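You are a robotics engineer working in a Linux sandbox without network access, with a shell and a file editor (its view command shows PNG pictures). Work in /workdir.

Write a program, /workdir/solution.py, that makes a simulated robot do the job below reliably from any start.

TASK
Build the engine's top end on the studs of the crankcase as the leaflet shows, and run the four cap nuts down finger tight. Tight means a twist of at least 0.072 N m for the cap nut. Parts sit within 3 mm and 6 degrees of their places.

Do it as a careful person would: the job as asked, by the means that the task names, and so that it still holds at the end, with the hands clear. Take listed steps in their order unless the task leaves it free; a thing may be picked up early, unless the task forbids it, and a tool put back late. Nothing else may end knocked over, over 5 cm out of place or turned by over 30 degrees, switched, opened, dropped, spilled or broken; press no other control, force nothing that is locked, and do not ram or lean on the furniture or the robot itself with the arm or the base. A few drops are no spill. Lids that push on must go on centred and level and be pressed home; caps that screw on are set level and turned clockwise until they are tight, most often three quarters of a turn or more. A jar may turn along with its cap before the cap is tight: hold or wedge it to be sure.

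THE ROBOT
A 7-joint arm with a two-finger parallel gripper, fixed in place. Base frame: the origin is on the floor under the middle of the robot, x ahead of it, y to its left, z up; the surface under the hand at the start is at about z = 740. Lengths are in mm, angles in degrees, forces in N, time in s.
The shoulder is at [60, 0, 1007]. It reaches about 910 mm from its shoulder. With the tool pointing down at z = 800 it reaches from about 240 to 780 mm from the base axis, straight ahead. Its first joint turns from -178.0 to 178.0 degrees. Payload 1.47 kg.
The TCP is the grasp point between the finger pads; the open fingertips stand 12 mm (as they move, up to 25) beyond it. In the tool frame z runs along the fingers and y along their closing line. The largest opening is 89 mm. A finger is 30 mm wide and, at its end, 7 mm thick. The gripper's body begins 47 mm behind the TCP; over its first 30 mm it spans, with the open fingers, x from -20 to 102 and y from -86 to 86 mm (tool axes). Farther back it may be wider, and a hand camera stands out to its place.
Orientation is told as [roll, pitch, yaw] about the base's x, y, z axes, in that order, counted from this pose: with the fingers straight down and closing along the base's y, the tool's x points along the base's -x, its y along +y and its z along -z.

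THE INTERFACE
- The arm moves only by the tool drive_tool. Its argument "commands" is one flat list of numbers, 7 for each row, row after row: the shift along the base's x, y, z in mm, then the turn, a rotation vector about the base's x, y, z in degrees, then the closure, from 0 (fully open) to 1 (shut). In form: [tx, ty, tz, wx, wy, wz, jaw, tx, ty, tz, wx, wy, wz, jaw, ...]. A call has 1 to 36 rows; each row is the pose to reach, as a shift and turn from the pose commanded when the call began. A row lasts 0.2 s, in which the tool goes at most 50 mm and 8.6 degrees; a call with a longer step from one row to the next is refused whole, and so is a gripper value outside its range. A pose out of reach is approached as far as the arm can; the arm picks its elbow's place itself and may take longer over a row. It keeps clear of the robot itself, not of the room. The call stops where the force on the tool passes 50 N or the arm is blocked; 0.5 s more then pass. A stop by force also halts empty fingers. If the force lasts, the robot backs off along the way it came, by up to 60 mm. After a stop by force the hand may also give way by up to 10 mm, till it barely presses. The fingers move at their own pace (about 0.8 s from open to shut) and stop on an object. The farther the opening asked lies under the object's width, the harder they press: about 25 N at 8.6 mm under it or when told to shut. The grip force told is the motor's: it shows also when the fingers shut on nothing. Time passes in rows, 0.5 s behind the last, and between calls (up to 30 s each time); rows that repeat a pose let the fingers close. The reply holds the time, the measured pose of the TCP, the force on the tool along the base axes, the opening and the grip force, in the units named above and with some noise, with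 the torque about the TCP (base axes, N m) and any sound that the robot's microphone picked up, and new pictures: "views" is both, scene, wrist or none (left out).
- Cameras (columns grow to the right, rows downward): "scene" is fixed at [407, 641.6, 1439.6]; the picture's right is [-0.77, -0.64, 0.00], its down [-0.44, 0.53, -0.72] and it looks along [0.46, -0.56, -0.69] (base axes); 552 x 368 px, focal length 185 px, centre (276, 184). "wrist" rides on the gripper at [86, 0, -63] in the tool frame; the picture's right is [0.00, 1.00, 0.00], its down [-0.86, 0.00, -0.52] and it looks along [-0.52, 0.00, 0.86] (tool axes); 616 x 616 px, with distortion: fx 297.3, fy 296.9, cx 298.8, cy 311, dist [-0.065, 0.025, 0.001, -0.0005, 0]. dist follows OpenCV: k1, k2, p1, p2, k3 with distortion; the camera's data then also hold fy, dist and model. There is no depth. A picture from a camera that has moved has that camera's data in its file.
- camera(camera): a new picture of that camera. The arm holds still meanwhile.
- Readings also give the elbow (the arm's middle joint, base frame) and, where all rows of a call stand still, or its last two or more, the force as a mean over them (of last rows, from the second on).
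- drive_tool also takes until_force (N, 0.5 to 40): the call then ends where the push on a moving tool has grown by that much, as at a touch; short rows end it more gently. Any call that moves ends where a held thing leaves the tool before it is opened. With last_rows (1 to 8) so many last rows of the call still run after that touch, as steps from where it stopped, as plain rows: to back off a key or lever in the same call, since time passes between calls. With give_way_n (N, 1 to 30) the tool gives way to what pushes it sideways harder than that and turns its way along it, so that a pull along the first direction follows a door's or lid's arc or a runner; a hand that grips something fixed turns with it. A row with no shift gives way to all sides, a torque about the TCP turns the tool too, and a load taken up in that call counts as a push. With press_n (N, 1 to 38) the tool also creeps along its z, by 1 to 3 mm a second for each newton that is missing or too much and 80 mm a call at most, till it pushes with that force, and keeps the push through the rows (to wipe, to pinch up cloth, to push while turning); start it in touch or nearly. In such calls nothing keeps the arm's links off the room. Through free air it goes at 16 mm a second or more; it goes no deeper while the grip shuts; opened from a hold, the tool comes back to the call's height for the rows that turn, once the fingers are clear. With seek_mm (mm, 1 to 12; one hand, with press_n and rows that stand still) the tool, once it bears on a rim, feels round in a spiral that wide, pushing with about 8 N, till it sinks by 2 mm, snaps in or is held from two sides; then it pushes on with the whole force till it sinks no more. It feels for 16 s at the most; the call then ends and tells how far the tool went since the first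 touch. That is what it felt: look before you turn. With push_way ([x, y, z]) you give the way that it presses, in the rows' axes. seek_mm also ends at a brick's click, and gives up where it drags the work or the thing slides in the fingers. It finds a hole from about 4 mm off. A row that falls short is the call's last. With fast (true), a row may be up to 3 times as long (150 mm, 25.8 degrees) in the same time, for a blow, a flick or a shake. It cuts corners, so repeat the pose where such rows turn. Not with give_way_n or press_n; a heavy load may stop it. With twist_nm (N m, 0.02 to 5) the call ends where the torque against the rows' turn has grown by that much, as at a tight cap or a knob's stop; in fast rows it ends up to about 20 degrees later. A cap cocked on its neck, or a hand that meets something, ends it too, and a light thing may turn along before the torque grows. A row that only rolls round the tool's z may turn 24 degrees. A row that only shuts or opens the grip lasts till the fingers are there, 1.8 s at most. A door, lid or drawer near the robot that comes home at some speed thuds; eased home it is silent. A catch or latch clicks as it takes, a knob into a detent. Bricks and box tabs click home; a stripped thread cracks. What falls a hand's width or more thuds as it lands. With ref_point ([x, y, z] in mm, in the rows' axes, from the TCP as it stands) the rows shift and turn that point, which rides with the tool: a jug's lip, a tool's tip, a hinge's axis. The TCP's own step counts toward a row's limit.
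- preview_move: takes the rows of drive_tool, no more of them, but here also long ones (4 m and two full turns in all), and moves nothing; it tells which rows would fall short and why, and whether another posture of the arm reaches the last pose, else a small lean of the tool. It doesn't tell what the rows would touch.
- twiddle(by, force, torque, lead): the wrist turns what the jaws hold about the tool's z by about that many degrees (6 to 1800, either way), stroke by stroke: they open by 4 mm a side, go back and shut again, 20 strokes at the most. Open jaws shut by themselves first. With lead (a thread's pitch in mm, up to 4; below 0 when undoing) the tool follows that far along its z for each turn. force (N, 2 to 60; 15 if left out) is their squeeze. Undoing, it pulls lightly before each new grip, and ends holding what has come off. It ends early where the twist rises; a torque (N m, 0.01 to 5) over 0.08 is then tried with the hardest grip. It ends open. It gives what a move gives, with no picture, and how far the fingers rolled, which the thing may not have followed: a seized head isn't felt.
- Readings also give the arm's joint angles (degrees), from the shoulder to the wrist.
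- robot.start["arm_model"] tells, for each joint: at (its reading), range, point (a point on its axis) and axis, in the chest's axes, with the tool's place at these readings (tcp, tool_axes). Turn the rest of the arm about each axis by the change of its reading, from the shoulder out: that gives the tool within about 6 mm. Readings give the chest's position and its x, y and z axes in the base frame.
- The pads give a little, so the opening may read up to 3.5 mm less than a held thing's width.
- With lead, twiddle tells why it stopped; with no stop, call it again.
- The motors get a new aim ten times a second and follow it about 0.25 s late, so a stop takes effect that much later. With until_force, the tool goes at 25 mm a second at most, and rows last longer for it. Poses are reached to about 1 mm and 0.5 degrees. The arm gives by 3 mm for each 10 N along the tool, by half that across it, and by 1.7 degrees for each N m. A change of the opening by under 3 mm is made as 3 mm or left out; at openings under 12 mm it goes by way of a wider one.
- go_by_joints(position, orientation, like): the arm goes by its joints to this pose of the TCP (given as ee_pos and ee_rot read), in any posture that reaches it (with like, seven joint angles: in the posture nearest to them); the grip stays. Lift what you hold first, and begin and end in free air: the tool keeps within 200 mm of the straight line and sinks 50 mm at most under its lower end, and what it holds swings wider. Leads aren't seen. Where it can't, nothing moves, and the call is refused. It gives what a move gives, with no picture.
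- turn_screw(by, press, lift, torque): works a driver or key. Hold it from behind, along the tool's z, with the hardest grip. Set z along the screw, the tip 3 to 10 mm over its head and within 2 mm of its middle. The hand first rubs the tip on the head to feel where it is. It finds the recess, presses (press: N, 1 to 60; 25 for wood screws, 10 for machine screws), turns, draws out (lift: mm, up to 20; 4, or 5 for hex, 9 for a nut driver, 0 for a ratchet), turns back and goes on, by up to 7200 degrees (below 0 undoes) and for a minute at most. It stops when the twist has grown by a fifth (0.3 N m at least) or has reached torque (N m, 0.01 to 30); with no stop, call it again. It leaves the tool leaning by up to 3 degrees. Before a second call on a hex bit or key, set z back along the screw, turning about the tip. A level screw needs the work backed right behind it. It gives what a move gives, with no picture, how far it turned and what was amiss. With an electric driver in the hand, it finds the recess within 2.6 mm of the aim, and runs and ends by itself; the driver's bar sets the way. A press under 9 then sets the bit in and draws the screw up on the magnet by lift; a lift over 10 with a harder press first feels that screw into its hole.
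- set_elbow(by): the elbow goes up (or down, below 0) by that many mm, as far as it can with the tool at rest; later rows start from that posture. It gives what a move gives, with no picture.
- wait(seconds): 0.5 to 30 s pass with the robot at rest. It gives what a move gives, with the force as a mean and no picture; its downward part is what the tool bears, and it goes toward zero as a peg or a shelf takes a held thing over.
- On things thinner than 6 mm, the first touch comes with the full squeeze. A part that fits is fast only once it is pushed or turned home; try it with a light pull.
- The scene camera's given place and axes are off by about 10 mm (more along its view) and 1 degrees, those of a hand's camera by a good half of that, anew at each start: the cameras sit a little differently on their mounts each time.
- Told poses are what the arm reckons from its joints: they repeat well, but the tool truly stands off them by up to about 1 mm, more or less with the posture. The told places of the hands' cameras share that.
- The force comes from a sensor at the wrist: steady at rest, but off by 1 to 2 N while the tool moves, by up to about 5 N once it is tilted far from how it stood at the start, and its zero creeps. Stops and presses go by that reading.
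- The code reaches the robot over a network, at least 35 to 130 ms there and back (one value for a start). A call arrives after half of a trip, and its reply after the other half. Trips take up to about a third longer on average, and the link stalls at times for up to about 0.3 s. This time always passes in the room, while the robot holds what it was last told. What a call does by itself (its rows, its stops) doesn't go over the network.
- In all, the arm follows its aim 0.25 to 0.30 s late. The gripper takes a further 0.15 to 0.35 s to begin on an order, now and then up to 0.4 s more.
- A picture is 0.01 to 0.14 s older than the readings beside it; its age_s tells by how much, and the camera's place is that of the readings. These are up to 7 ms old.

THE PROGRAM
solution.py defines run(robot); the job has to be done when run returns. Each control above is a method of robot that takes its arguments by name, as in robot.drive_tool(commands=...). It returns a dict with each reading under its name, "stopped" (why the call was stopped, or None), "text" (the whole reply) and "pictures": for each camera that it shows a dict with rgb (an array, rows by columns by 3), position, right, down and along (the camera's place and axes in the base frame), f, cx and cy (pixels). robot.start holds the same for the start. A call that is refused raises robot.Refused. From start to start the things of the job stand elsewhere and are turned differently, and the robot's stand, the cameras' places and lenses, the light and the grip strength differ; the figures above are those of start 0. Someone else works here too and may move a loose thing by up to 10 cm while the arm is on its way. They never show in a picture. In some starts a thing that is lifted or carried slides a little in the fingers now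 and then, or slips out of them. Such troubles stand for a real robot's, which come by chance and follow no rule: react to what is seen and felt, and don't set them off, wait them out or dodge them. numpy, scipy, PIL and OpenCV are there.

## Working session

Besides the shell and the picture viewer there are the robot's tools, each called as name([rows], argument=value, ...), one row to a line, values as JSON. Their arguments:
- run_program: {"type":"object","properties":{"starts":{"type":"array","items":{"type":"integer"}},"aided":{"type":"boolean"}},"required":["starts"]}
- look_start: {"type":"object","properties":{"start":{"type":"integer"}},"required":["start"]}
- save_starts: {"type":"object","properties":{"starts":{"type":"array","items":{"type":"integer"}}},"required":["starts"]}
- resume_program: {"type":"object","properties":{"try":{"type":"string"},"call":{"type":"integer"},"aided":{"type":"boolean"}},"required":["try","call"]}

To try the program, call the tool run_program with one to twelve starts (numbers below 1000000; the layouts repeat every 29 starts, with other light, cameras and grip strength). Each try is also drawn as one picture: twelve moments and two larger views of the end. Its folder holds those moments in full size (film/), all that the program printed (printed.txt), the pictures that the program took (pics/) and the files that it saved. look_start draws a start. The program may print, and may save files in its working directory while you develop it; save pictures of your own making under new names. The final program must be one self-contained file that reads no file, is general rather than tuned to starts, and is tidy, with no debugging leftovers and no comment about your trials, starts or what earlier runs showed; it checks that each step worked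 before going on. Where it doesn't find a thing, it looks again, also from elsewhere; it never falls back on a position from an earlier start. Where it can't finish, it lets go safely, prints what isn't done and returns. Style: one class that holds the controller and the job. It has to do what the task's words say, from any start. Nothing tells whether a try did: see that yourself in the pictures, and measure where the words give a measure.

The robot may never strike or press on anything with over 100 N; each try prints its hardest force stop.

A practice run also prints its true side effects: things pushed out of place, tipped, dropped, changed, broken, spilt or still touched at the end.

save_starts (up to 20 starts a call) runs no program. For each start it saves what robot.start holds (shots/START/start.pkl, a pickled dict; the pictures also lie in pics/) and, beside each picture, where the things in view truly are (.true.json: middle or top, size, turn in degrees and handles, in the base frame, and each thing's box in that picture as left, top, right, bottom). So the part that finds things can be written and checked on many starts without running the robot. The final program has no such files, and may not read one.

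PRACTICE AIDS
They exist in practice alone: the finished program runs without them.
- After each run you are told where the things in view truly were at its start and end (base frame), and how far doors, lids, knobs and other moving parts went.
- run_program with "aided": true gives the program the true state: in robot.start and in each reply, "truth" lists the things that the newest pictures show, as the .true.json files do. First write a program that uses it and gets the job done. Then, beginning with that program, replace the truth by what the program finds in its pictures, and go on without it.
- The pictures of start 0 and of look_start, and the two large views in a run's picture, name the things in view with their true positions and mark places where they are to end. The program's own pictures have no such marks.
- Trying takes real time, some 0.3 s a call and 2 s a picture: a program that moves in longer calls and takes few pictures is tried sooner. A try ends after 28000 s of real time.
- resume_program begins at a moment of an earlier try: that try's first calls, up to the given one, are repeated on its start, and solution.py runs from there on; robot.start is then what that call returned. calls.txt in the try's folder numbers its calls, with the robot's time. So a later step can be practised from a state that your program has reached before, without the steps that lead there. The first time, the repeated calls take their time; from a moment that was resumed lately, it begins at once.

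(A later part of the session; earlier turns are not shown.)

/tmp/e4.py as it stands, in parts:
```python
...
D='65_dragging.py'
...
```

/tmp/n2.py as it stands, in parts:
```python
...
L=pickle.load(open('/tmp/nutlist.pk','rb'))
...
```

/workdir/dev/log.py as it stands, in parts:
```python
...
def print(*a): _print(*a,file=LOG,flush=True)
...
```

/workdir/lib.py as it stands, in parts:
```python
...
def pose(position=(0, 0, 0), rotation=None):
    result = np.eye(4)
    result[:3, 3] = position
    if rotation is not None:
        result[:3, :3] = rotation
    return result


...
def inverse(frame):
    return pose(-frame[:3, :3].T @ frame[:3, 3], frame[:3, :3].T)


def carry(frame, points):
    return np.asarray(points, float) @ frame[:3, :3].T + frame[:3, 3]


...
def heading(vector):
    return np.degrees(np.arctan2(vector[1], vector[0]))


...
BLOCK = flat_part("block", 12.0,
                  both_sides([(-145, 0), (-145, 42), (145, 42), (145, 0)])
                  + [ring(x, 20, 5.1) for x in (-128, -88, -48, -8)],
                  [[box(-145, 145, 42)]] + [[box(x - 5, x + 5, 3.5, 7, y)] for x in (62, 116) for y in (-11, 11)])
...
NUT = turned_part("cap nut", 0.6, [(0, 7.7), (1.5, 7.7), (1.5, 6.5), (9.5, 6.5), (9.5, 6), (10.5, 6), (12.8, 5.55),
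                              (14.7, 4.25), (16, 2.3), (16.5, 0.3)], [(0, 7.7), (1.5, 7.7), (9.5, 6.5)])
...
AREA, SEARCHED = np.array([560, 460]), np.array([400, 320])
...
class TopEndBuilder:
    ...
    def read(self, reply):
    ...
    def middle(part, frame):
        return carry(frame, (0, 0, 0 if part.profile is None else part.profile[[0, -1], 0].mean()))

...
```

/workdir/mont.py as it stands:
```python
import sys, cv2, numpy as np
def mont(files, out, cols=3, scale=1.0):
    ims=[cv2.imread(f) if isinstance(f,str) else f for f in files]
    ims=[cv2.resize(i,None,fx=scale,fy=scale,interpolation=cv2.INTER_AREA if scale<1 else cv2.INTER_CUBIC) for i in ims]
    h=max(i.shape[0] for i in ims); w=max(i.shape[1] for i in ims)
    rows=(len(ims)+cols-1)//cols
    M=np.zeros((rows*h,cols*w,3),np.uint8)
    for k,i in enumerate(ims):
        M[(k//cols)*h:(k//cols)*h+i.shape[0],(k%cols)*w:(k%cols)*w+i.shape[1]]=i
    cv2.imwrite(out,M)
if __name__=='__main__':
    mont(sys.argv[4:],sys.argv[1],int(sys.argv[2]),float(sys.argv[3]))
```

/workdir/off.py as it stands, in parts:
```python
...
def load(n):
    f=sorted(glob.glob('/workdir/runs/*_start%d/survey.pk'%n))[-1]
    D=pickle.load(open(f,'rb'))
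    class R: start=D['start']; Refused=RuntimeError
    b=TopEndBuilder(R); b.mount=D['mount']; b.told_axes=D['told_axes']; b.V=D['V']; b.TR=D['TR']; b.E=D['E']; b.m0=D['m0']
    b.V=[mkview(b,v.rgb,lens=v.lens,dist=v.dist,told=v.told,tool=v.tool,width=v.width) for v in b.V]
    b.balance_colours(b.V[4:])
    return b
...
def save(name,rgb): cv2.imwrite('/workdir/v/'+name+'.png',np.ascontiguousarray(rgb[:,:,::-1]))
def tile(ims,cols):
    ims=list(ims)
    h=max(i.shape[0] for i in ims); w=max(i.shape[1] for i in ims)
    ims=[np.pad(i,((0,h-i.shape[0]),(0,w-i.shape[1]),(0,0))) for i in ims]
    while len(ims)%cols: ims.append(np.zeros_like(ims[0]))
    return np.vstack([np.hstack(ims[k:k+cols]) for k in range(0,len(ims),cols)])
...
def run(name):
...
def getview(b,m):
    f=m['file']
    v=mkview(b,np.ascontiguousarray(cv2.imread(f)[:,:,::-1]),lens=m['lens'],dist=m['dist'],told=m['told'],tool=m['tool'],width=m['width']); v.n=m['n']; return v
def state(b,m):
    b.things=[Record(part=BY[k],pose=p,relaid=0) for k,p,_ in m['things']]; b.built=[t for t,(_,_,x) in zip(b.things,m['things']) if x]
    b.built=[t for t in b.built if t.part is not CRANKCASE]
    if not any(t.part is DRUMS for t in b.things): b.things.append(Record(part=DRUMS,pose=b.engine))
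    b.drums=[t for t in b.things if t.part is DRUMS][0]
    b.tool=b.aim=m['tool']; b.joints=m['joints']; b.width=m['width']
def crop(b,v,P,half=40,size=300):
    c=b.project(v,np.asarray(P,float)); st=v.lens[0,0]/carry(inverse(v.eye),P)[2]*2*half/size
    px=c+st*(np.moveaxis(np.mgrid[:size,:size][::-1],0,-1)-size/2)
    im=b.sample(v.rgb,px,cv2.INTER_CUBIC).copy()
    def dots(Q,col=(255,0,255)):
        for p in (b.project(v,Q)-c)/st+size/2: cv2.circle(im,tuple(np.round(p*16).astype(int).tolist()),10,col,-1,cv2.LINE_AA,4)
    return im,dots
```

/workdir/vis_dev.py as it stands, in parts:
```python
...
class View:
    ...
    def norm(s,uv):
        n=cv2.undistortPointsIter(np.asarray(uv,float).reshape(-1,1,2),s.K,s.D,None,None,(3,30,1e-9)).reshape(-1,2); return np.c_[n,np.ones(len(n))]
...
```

View /workdir/runs/062_start241/film.png

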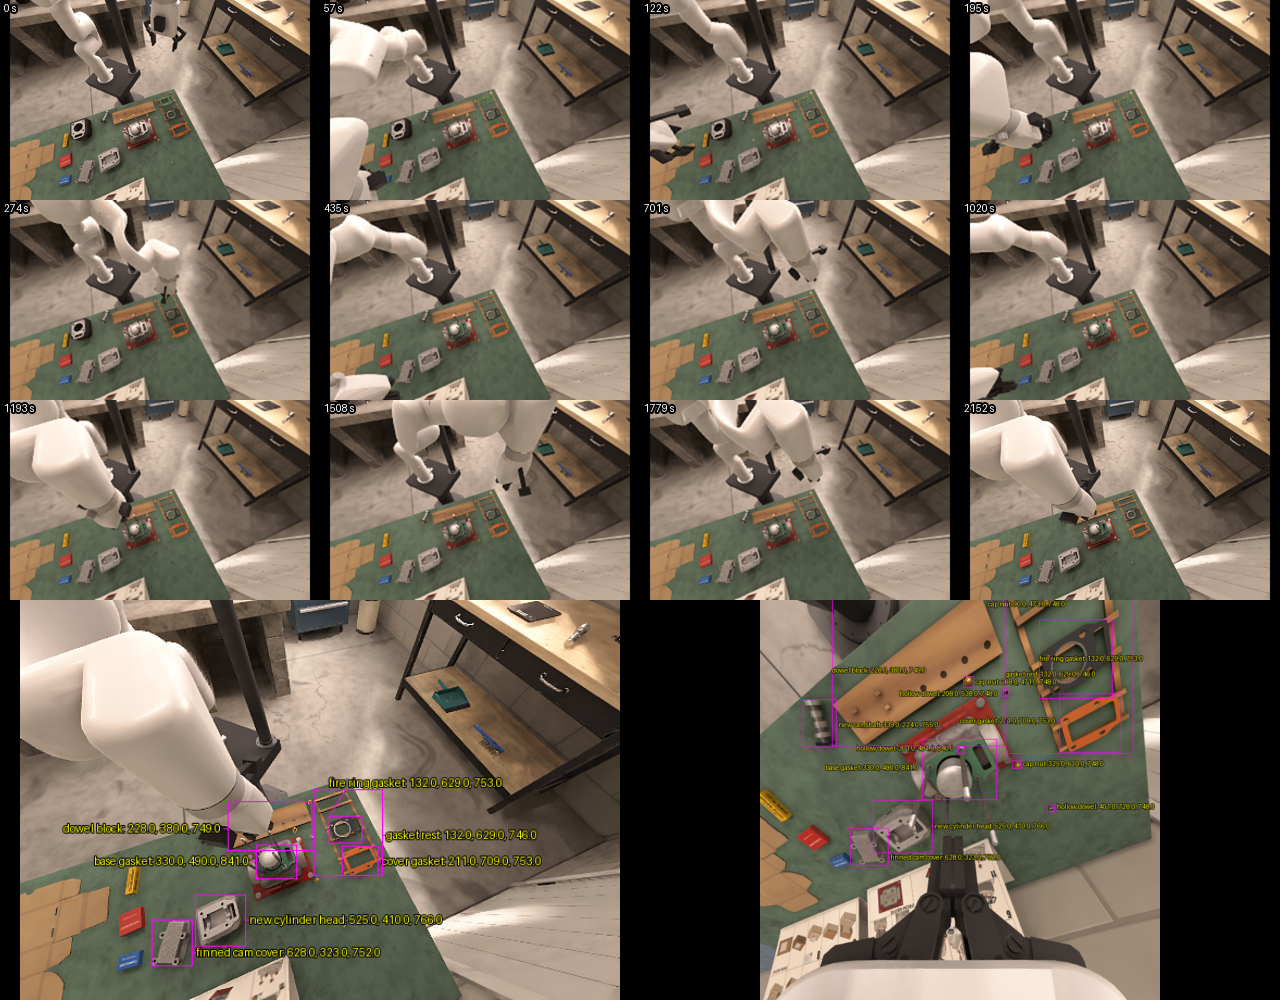

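```bash
cd /workdir && cat > /tmp/sl.py <<'EOF'
import sys; sys.path.insert(0,'/workdir')
from off import *
import re
rows=[]
for d in sorted(sum([glob.glob('runs/%s_*'%r) for r in ('041','042','044','050','054','060','062')],[])):
    try: D=pickle.load(open(d+'/meta.pk','rb'))
    except Exception: continue
    A=D['area']; L=open(d+'/log.txt').read().split('\n')
    mv={}
    for l in open(d+'/moves.txt'):
        m=re.match(r'(\d+) (\w+) .* t ([\d.]+) \[(.*?)\] \[.*? w ([\d.]+)',l)
        if m: mv[int(m[1])]=(float(m[3]),np.array([float(x) for x in m[4].split(',')]),float(m[5]))
    g,top=pickle.load(open(d+'/ground.pk','rb')); edge=cv2.distanceTransform(top,cv2.DIST_L2,5)-cv2.distanceTransform(1-top,cv2.DIST_L2,5)
    for i,l in enumerate(L):
        m=re.match('the (.*) has left the fingers',l)
        if not m: continue
        k=re.match(r' *#(\d+)',L[i-1])
        if not k or 'left' not in L[i-1]: print(d[5:],m[1],'?',L[i-1][:60]); continue
        n=int(k[1]); t,p,w=mv[n]; q=carry(inverse(A),p)
        src=[x for x in L[:i] if 'locate '+m[1] in x][-1]; s=eval(re.search(r'\[.*?\]',src)[0])
        nxt=[x for x in L[i:] if 'locate '+m[1] in x][:1]; e=eval(re.search(r'\[.*?\]',nxt[0])[0]) if nxt else None
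        c=np.clip(np.int32(q[:2]+AREA),0,2*AREA)
        print(d[5:],'%-16s'%m[1],'from',s[:2],'slip at',np.int32(q).tolist(),'edge %d'%edge[c[1],c[0]],'next',e,'went %s'%(e and int(np.hypot(*(np.array(e[:2])-q[:2])))))
EOF
python3 /tmp/sl.py
```

```text
041_start64 dowel            from [236, -103] slip at [58, 18, 305] edge 259 next [-219, 143, 0] went 304
041_start64 cap nut          from [-196, 140] slip at [-195, 139, 303] edge 147 next [-193, 138, 1] went 3
041_start64 cap nut          from [-196, 140] slip at [-196, 139, 231] edge 146 next [-198, 139, 0] went 1
041_start71 cap nut ?       #760 drive z1031.5 F[0.5, 0.0, 5.6] w0.0 stopped in ro
041_start71 cap nut ? 2269 stock bk0.99 rk0.75 ct0.70
042_start89 head             from [251, -23] slip at [217, -19, 280] edge 228 next [251, -27, 51] went 34
042_start89 cap nut          from [309, -169] slip at [230, -69, 332] edge 179 next [-327, -133, 0] went 560
042_start89 cap nut          from [285, -89] slip at [-94, 182, 294] edge 245 next [-319, 136, -1] went 229
042_start89 cap nut          from [-111, -93] slip at [179, -81, 304] edge 163 next [-23, 255, 8] went 392
042_start90 base gasket      from [-237, -123] slip at [-28, 4, 245] edge 237 next None went None
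042_start98 cap nut          from [-297, -56] slip at [279, -195, 116] edge 41 next [-265, 39, 14] went 592
042_start98 cap nut ? 2109 stock bk0.87 rk0.80 ct0.73
044_start118 dowel            from [86, 103] slip at [22, 46, 307] edge 287 next [41, 130, 5] went 85
044_start118 cover gasket ? 1143   inspect [0. 0. 0.] [0. 0. 0.] true-est [  1.1  -0.9 -
044_start125 dowel            from [-130, -52] slip at [-130, -59, 277] edge 173 next [-126, -41, 0] went 19
044_start125 cover gasket     from [-231, 76] slip at [-206, 24, 301] edge 134 next [-199, 47, 8] went 23
044_start129 dowel            from [-152, -28] slip at [-152, -28, 328] edge 196 next [-118, -77, 3] went 60
044_start129 cap nut          from [145, 62] slip at [137, 60, 235] edge 297 next [227, -29, -2] went 126
044_start129 cap nut          from [-195, 96] slip at [-193, 88, 86] edge 159 next [-139, 105, 6] went 57
044_start130 fire ring gasket from [-241, -41] slip at [-208, -44, 161] edge 140 next [-233, -40, 13] went 24
044_start130 cover            from [105, 192] slip at [44, 109, 312] edge 338 next [61, 144, 25] went 38
044_start133 dowel            from [-161, -46] slip at [-160, -45, 152] edge 184 next [-159, 11, 5] went 56
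044_start133 barrel           from [304, -167] slip at [52, -180, 273] edge 56 next None went None
050_start25 head             from [289, 82] slip at [257, 73, 335] edge 306 next [290, 81, 52] went 33
050_start28 base gasket      from [-243, -121] slip at [-214, -121, 81] edge 107 next [-238, -120, 14] went 23
050_start28 cover            from [177, 122] slip at [177, 123, 156] edge 294 next [172, 97, 25] went 26
050_start28 cover            from [172, 97] slip at [172, 99, 56] edge 319 next [172, 96, 25] went 3
050_start28 cap nut          from [-251, -200] slip at [-134, -73, 306] edge 156 next [-167, -98, 0] went 41
054_start167 dowel            from [-216, 194] slip at [-217, 186, 54] edge 115 next [-227, 168, 4] went 20
054_start167 cap nut          from [167, 10] slip at [161, 10, 328] edge 255 next [166, 10, 0] went 4
054_start171 dowel            from [-67, 150] slip at [-21, 110, 306] edge 323 next [45, 137, 4] went 71
054_start171 fire ring gasket from [-251, 52] slip at [-279, 53, 55] edge 65 next [-251, 52, 14] went 28
054_start171 cap nut          from [-110, -152] slip at [204, -149, 254] edge 97 next [145, -229, 8] went 99
054_start172 barrel           from [274, -112] slip at [271, -79, 108] edge 148 next [280, -100, 76] went 22
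054_start172 cover            from [198, 144] slip at [196, 141, 305] edge 249 next [149, 165, 25] went 52
054_start172 cap nut          from [208, -20] slip at [31, -28, 304] edge 211 next [-103, -156, 20] went 185
054_start172 cap nut          from [-103, -155] slip at [-97, -149, 64] edge 95 next [-111, -143, 20] went 15
054_start185 dowel            from [-79, 205] slip at [-79, 204, 154] edge 253 next [17, 175, 5] went 100
054_start185 head             from [166, -19] slip at [145, -7, 338] edge 239 next None went None
060_start203 cover            from [270, 149] slip at [268, 149, 307] edge 290 next [250, 140, 25] went 20
060_start203 cover            from [250, 140] slip at [249, 142, 156] edge 300 next [220, 110, 25] went 43
060_start203 cap nut          from [-272, 133] slip at [175, 120, 128] edge 333 next [188, 109, 0] went 16
060_start211 fire ring gasket from [-243, -22] slip at [-270, -21, 132] edge 74 next [-285, -29, 14] went 16
060_start211 cap nut          from [207, -76] slip at [90, 0, 305] edge 236 next [121, -15, 0] went 34
060_start213 dowel            from [-222, 169] slip at [-199, 130, 294] edge 149 next [-150, 169, 0] went 63
060_start213 cap nut          from [-240, 35] slip at [212, 35, 156] edge 252 next [211, 38, 0] went 2
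060_start213 cap nut          from [196, -92] slip at [195, -91, 53] edge 125 next [206, -89, 8] went 10
060_start213 cap nut ?       #947 drive z1031.4 F[-0.1, -1.9, 5.8] w0.0 stopped in 
062_start233 cap nut          from [56, -55] slip at [141, -42, 209] edge 190 next [127, 7, 0] went 51
062_start233 camshaft         from [309, -53] slip at [308, -52, 233] edge 179 next [307, -51, 13] went 1
062_start235 camshaft         from [330, 44] slip at [330, 43, 74] edge 272 next [236, -17, 15] went 111
062_start241 barrel           from [309, -155] slip at [326, -134, 363] edge 116 next None went None
062_start245 camshaft ?  709   confirm 0.62 [-2.5  0.3 -1.8] 
062_start245 cap nut          from [-130, 26] slip at [204, -19, 96] edge 228 next [207, -18, 0] went 2
062_start247 dowel            from [-70, 56] slip at [-227, -150, 84] edge 74 next [-213, -128, 4] went 26
062_start247 cover            from [251, 151] slip at [132, 102, 324] edge 351 next [151, 112, 25] went 20
062_start247 cover            from [151, 112] slip at [152, 110, 157] edge 341 next [146, 118, 24] went 9
062_start253 cap nut ?       #595 twidd z1028.7 F[-0.1, -0.2, 0.1] w0.0 the grip sh
062_start253 cap nut          from [-227, 110] slip at [208, -51, 128] edge 181 next [209, -40, 0] went 11
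062_start259 dowel            from [128, 132] slip at [127, 131, 303] edge 281 next [175, -180, 0] went 315
062_start259 cover gasket     from [-240, 127] slip at [-118, 86, 334] edge 222 next [-173, 98, 10] went 55
062_start259 cap nut ? 2351   confirm 0.96 [ 0.  -0.2  0. ] 
```

```bash
cd /workdir && for s in 258; do echo "=== $s"; cat runs/062_start$s/log.txt | grep -v "twidd" | grep -B7 -A6 "trying again" | cut -c1-170; done; grep -n "50 N\|passed" runs/062_start258/log.txt | cut -c1-250
```

```text
=== 258
2624   DRAG cap nut [16, -72, 8] r467 [ -0. -27.   0.] [0.2 0.3]
      #1037 drive z775.6 F[-0.1, -0.2, 0.2] w0.0 stopped in row 8: the force on the tool changed by as much as was asked; the commanded pose now lies on the row's line, a
2659   rubbed [ 28.4 -84.5 -64.4] -> [  46.4 -101.7  -73.4] [0.  3.  4.7]
2696   locate cap nut [16, -72, 8] r467 moved 25.8 
2714   locate cap nut [16, -72, 8] r467 moved 0.5 
2714   DRAG cap nut [16, -72, 8] r467 [ -0. -27.   0.] [0.2 0.3]
      #1072 drive z855.4 F[0.5, -0.4, 0.0] w0.0 stopped in row 6: the force on the tool changed by as much as was asked; the commanded pose now lies on the row's line, as
something is in the hand's way down; trying again
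2799 stock bk0.99 rk0.77 ct0.89
2813   locate cap nut [16, -71, 8] r468 moved 1.0 
2813   take cap nut lean 12 roll 0 open 21 cost 20.2 PARK 
2832   confirm 0.94 [0.5 0.  0. ] 
      #1114 drive z774.2 F[0.3, -1.5, 3.7] w0.0 stopped in row 1: the force on the tool passed its limit at 50 N (the readings are from after the stop); the commanded pos
the fingers did not get the cap nut; trying again
2902 stock bk0.98 rk0.79 ct0.88
2920   locate cap nut [15, -71, 8] r468 moved 0.3 
2920   take cap nut lean 12 roll 0 open 19 cost 22.7 PARK 
2950   confirm 0.95 [ 1.   0.2 -0.2] 
the fingers did not get the cap nut; trying again
3014 stock bk1.00 rk0.76 ct0.75
3030   locate cap nut [19, -70, 8] r469 moved 1.8 
3030   take cap nut lean 12 roll 0 open 25 cost 24.7 PARK 
3048   confirm 0.88 [3.8 4.  1.5] 
the cap nut may have been moved; trying again
3104 stock bk0.99 rk0.81 ct0.68
3123   locate cap nut [19, -70, 8] r469 moved 1.5 
3123   take cap nut lean 12 roll 0 open 19 cost 30.8 PARK 
3162   held w11.9
3186   parked cap nut [197, -81, 3] r510
3198   locate cap nut [196, -82, 0] r508 moved 2.9 
213:      #1114 drive z774.2 F[0.3, -1.5, 3.7] w0.0 stopped in row 1: the force on the tool passed its limit at 50 N (the readings are from after the stop); the commanded pose is now the measured one {"joints allow a turn about the tool's z of": [70.
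235:      #1292 drive z1019.1 F[0.5, 1.8, -0.9] w14.0 stopped in row 12: the force on the tool changed by as much as was asked; the commanded pose now lies on the row's line, as far along as the tool got {"joints allow a turn about the tool's z of": 
236:      #1293 twidd z1018.1 F[0.7, 0.8, -0.2] w21.7 None {'stops so far': '1, the hardest at 50 N', 'fingers rolled': 720.0, 'strokes': 6}
237:      #1299 twidd z1016.3 F[0.3, 0.5, 0.3] w21.7 None {'stops so far': '1, the hardest at 50 N', 'fingers rolled': 720.0, 'strokes': 6}
238:      #1305 twidd z1013.2 F[0.5, 0.7, 0.2] w21.3 None {'stops so far': '1, the hardest at 50 N', 'fingers rolled': 720.0, 'strokes': 6}
239:      #1309 twidd z1013.3 F[0.7, 0.7, -0.1] w19.2 the twist at the wrist rose to the torque asked for {'stops so far': '1, the hardest at 50 N', 'fingers rolled': 31.0, 'strokes': 2}
244:      #1331 twidd z1013.7 F[0.6, 0.3, 0.1] w19.2 the twist at the wrist rose to the torque asked for {'stops so far': '1, the hardest at 50 N', 'fingers rolled': 11.0, 'strokes': 2}
246:      #1345 twidd z1013.0 F[0.5, 0.4, -0.4] w21.3 the twist at the wrist rose to the torque asked for {'stops so far': '1, the hardest at 50 N', 'fingers rolled': 21.0, 'strokes': 2}
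248:      #1362 twidd z1012.7 F[0.6, 0.3, 0.1] w21.3 the twist at the wrist rose to the torque asked for {'stops so far': '1, the hardest at 50 N', 'fingers rolled': 12.0, 'strokes': 2}
250:      #1376 twidd z1013.2 F[0.6, 0.3, 0.2] w20.6 the twist at the wrist rose to the torque asked for {'stops so far': '1, the hardest at 50 N', 'fingers rolled': 2.0, 'strokes': 2}
```

```bash
cd /workdir && grep -v "twidd" runs/062_start258/log.txt | grep -n "cap nut\|==" | cut -c1-130 | head -60; grep -A3 "^111[1-4] " runs/062_start258/moves.txt | grep "^111" | cut -c1-160;  grep "^107[0-2] " runs/062_start258/moves.txt | cut -c1-190
```

```text
4:  87 shut in cap nut [10, -74, 8] r464
5: 135   locate cap nut [10, -74, 8] r464 moved 0.8 
6: 135   DRAG cap nut [10, -74, 8] r464 [  5.2 -29.5   0. ] [0.2 0.3]
9: 210   locate cap nut [9, -73, 8] r465 moved 27.3 
10: 210 shut in cap nut [9, -73, 8] r465
11: 240   locate cap nut [10, -73, 8] r466 moved 0.8 
12: 240   DRAG cap nut [10, -73, 8] r466 [  5.2 -29.5   0. ] [0.2 0.3]
15: 316   locate cap nut [9, -73, 8] r465 moved 29.0 
16: 316 shut in cap nut [9, -73, 8] r465
17: 347   locate cap nut [9, -73, 8] r466 moved 0.4 
18: 347   DRAG cap nut [9, -73, 8] r466 [  4.7 -26.6   0. ] [0.2 0.3]
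21: 421   locate cap nut [8, -72, 8] r466 moved 27.0 
22: 421 shut in cap nut [8, -72, 8] r466
23: 451   locate cap nut [8, -72, 8] r466 moved 0.5 
24: 451   DRAG cap nut [8, -72, 8] r466 [  4.7 -26.6   0. ] [0.2 0.3]
27: 527   locate cap nut [7, -72, 8] r466 moved 25.6 
28: 527 shut in cap nut [7, -72, 8] r466
29: 558   locate cap nut [8, -84, 8] r454 moved 12.4 
30: 558   DRAG cap nut [8, -84, 8] r454 [ -0. -30.   0.] [0. 0.]
33: 644   locate cap nut [46, -81, 8] r463 moved 28.6 
34: 644 == dowel #227 real 983
43: 742 == dowel #267 real 1071
53: 825 == base gasket #313 real 1136
62: 897 == barrel #357 real 1182
71: 976 == dowel #401 real 1228
80:1058 == dowel #446 real 1283
90:1118 == fire ring gasket #483 real 1322
92:1136   locate cap nut [-280, 16, 14] r606 moved 1.0 
93:1136   take cap nut lean -0 roll 0 open 26 cost 7.0 PARK 
96:1177   parked cap nut [-264, -168, 0] r436
105:1246 == head #561 real 1407
114:1321 == camshaft #602 real 1459
123:1385 == cover gasket #643 real 1500
132:1453 == cover #681 real 1547
141:1523 == cap nut #724 real 1594
142:1549   locate cap nut [-265, -169, 0] r436 moved 1.1 
143:1549   take cap nut lean -0 roll 0 open 26 cost 0.0 seat 
150:1757 == cap nut #772 real 1782
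151:1781   locate cap nut [192, -79, 0] r509 moved 1.1 
152:1781   take cap nut lean -0 roll 0 open 26 cost 0.0 seat 
160:1998 == cap nut #818 real 1977
161:2040   locate cap nut [12, -71, 8] r467 moved 59.1 
162:2040   DRAG cap nut [12, -71, 8] r467 [-35.5   6.3   0. ] [ 0.5 -0.2]
165:2137   locate cap nut [7, -72, 8] r466 moved 30.1 
166:2156   locate cap nut [46, -80, 8] r463 moved 0.4 
167:2156   take cap nut lean -45 roll 0 open 30 cost 22.3 PARK 
170:2206   parked cap nut [197, -81, 3] r510
171:2222   locate cap nut [194, -85, 0] r505 moved 5.3 
172:2222   take cap nut lean -0 roll 0 open 26 cost 0.0 seat 
179:2432 == cap nut #947 real 2325
180:2449   locate cap nut [7, -72, 8] r466 moved 0.4 
181:2449   DRAG cap nut [7, -72, 8] r466 [  5.7 -32.5   0. ] [0.2 0.3]
184:2517   locate cap nut [17, -72, 8] r467 moved 24.5 
185:2535   locate cap nut [17, -72, 8] r467 moved 0.3 
186:2535   DRAG cap nut [17, -72, 8] r467 [ -0. -21.   0.] [0.2 0.3]
189:2608   locate cap nut [16, -72, 8] r467 moved 21.5 
190:2624   locate cap nut [16, -72, 8] r467 moved 0.0 
191:2624   DRAG cap nut [16, -72, 8] r467 [ -0. -27.   0.] [0.2 0.3]
194:2696   locate cap nut [16, -72, 8] r467 moved 25.8 
195:2714   locate cap nut [16, -72, 8] r467 moved 0.5 
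1111 drive_tool 1 {'views': 'wrist'} t 2831.5 [423.6, 259.3, 793.8] [0.1, -12.1, 54.9] F [0.55, 0.27, -0.11] w 20.6 0.0 q [29.2, 8.9, 6.0, 143.4, 11.5, 16.7, 14
1112 drive_tool 6 {'until_force': 6} t 2833.4 [422.9, 260.0, 768.4] [0.1, -12.1, 54.9] F [0.3, 0.7, -0.1] w 20.6 0.1 q [29.1, 13.4, 6.5, 143.4, 12.6, 12.2, 148.
1113 drive_tool 1 {} t 2834.2 [422.8, 259.8, 768.4] [0.1, -12.1, 54.9] F [0.37, 0.54, -0.08] w 20.6 0.2 q [29.1, 13.3, 6.5, 143.5, 12.6, 12.2, 148.2]
1114 drive_tool 1 {} t 2835.6 [425.1, 258.6, 774.2] [0.0, -12.2, 54.8] F [-0.85, -0.73, 2.99] w 0.0 22.0 q [29.1, 12.4, 6.2, 143.4, 12.4, 13.0, 148.3]
1070 drive_tool 13 {} t 2734.2 [431.1, 268.1, 985.5] [16.0, 9.8, -45.0] F [0.2, 0.2, -0.1] w 0.0 20.6 q [59.8, -13.8, -27.4, 131.6, 8.7, 47.3, -106.4]
1071 go_by_joints 0 {'position': [431.33685642505367, 267.791918448352, 985.5591808868746], 'orientation': [16.0, 10.000000000000002, -45.00000000000003], 'like': [30.57611564197619, -12.094
1072 drive_tool 8 {'until_force': 7} t 2741.8 [432.1, 267.5, 855.4] [16.3, 9.8, -45.1] F [0.5, -0.4, 0.0] w 0.0 20.0 q [32.9, 0.8, 0.2, 140.7, 28.6, 27.0, -124.7]
```

```bash
cd /workdir && cat > /tmp/v1.py <<'EOF'
import sys; sys.path.insert(0,'/workdir')
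from off import *
b=run('062_start258')
L=[m for m in b.M if m['tag'] in('locate','confirm') and m['info'][0]=='cap nut' and np.linalg.norm(carry(inverse(b.area),m['info'][1][:3,3])[:2]-(12,-80))<45]
print([m['n'] for m in L])
ims=[]
P=carry(b.area,(18,-76,8))
for m in L[:2]+L[4:6]+L[14:18]+L[-14:-6]:
    v=getview(b,m); im,dots=crop(b,v,P,45,310); cv2.putText(im,str(m['n']),(5,20),0,.6,(255,255,0),2); ims.append(im)
save('a',tile(ims,4))
state(b,L[0])
for t in b.things:
    if t.part in (NUT,BLOCK): print(t.part.name,carry(inverse(b.area),b.middle(t.part,t.pose)),b.area[:3,:3].T@t.pose[:3,2],heading(b.area[:3,:3].T@t.pose[:3,0]))
EOF
python3 /tmp/v1.py;  grep -v "twidd" runs/054_start171/log.txt | grep "cap nut\|rubbed" | cut -c1-130 | head -24
```

```text
[43, 49, 63, 68, 71, 76, 79, 84, 100, 105, 108, 113, 116, 121, 137, 142, 145, 150, 153, 158, 176, 181, 184, 189, 192, 197, 212, 217, 222, 227, 851, 856, 859, 865, 868, 872, 880, 950, 955, 969, 974, 977, 983, 985, 991, 1009, 1014, 1017, 1022, 1024, 1029, 1043, 1048, 1051, 1057, 1059, 1065, 1101, 1103, 1111, 1148, 1151, 1161, 1194, 1196, 1203, 1232, 1235]
block [  -0.69 -147.98   13.36] [0.   0.02 1.  ] 2.833744615436328
cap nut [191.04 -79.59   8.25] [0. 0. 1.] 48.000000000000036
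cap nut [  9.07 -82.53   6.75] [-0.15 -0.98 -0.14] 81.00000000000004
cap nut [ 72.71 -85.33   6.75] [ 0.29 -0.95 -0.14] 107.00000000000001
cap nut [-279.68   14.72   22.75] [0. 0. 1.] 48.000000000000036
  86 shut in cap nut [5, -77, 8] r466
 136   locate cap nut [5, -77, 8] r466 moved 0.3 
 136   DRAG cap nut [5, -77, 8] r466 [  5.2 -29.5   0. ] [ 0.  -0.3]
 166   rubbed [ -5.1 -92.7 -62.6] -> [  18.3 -108.   -63.7] [-2.2  4.   6.9]
 199   locate cap nut [14, -78, 8] r466 moved 20.9 
 199 shut in cap nut [14, -78, 8] r466
 226   locate cap nut [14, -78, 8] r466 moved 0.6 
 226   DRAG cap nut [14, -78, 8] r466 [  4.2 -23.6   0. ] [0.2 0.3]
 257   rubbed [  4.8 -91.6 -61. ] -> [  23.9 -104.9  -68.6] [-0.9 -0.2 -0.2]
 291   locate cap nut [24, -78, 8] r468 moved 17.0 
 291 shut in cap nut [24, -78, 8] r468
 318   locate cap nut [24, -78, 8] r469 moved 0.4 
 318   DRAG cap nut [24, -78, 8] r469 [ -3.6 -20.7   0. ] [ 0.  -0.3]
 349   rubbed [ 28.2 -92.5 -61.6] -> [  39.5 -108.   -63.6] [-0.6  2.8  4.7]
 384   locate cap nut [24, -78, 8] r468 moved 19.1 
 384 shut in cap nut [24, -78, 8] r468
 411   locate cap nut [23, -78, 8] r468 moved 0.4 
 411   DRAG cap nut [23, -78, 8] r468 [ -9.  -15.6   0. ] [-0.2 -0.3]
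 449   rubbed [ 25.6 -84.8 -60.6] -> [  30.4 -103.4  -67.7] [-1.3 -1.5  3. ]
 466   locate cap nut [30, -85, 8] r463 moved 12.6 
1082   locate cap nut [-274, 42, 14] r606 moved 1.0 
1082   take cap nut lean -0 roll 0 open 26 cost 7.0 PARK 
1130   parked cap nut [-244, -144, 0] r422
1593 == cap nut #774 real 1528
```

View /workdir/v/a.png

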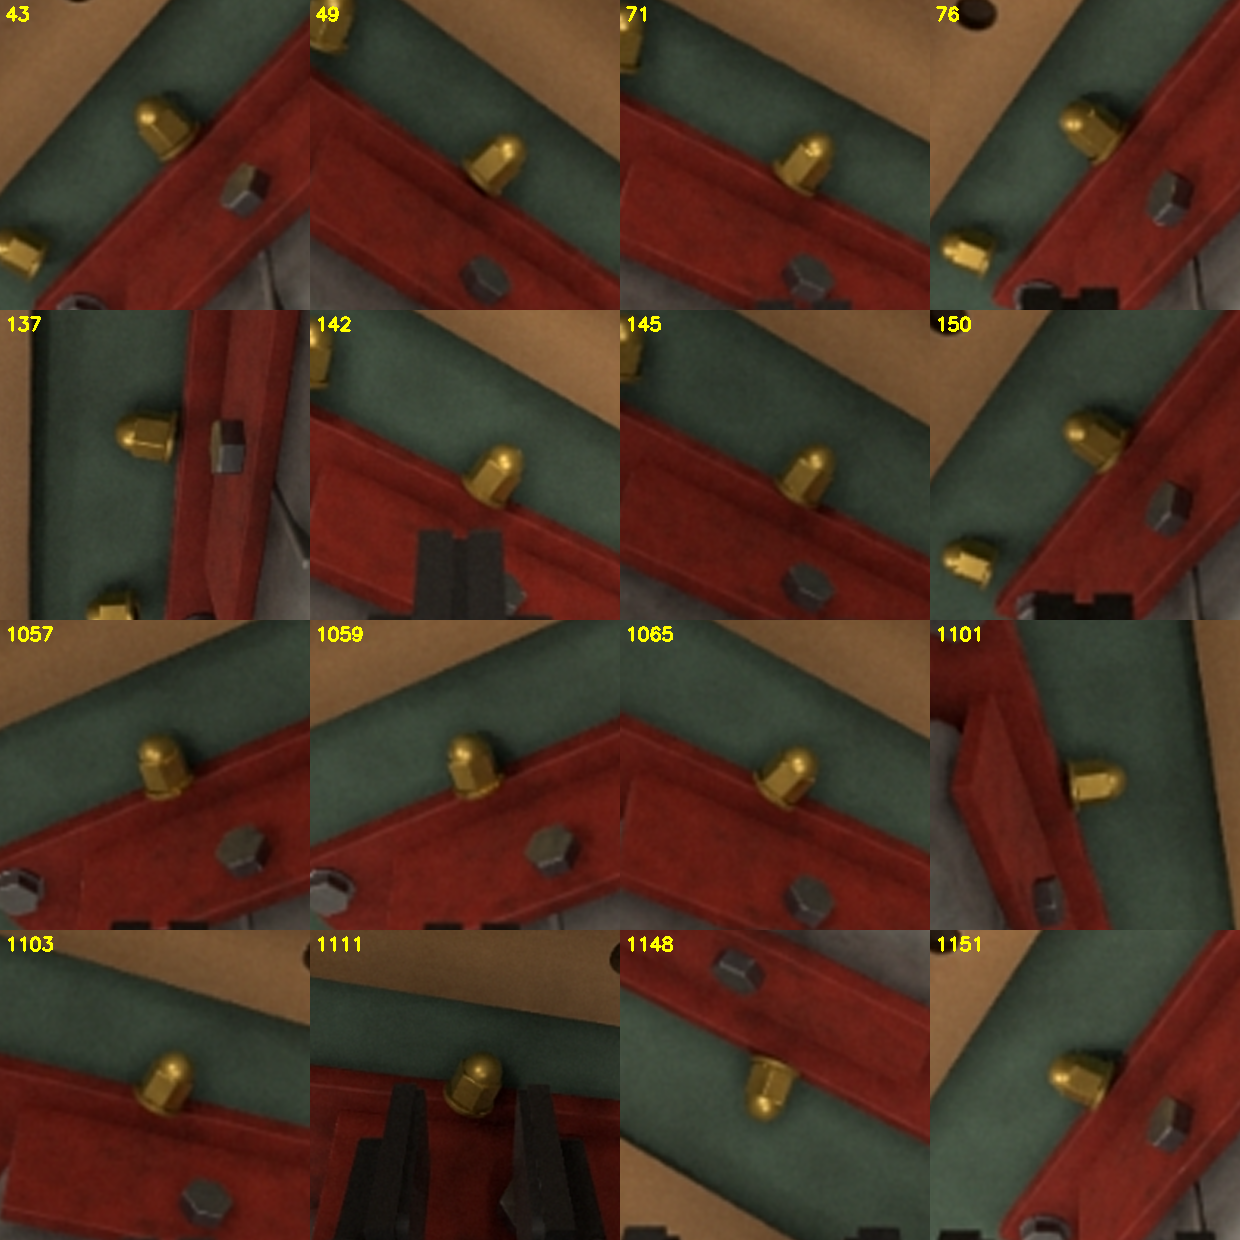

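```bash
cd /workdir && ls src dev && wc -l src/* && diff -rq src /tmp/src_run062; cat mk.sh sm.sh
```

```text
dev:
arm.py
e1.py
log.py
probe.py
restore.py
survey.py
x.py
x2.py

src:
00_head.py
05_parts.py
10_init.py
20_motion.py
30_camera.py
40_edges.py
45_relief.py
50_finding.py
52_toppled.py
55_travel.py
57_looking.py
60_grasps.py
65_dragging.py
70_handling.py
80_job.py
   217 src/00_head.py
   161 src/05_parts.py
    32 src/10_init.py
   137 src/20_motion.py
   126 src/30_camera.py
    90 src/40_edges.py
    98 src/45_relief.py
   297 src/50_finding.py
    45 src/52_toppled.py
   118 src/55_travel.py
   173 src/57_looking.py
   342 src/60_grasps.py
   177 src/65_dragging.py
   169 src/70_handling.py
   175 src/80_job.py
  2357 total
#!/bin/bash
cd /workdir; cat src/[0-9]*.py > lib.py; cp lib.py solution.py
for f in "$@"; do cat dev/$f >> solution.py; done
python3 -m py_compile solution.py
#!/bin/bash
for d in runs/$1*; do echo "$d: $(grep -v '^ *[0-9#]' $d/log.txt | cut -c1-70 | sed 's/; trying again//' | uniq -c | awk '{$1=$1};1' | tr '\n' '|')"; done
```

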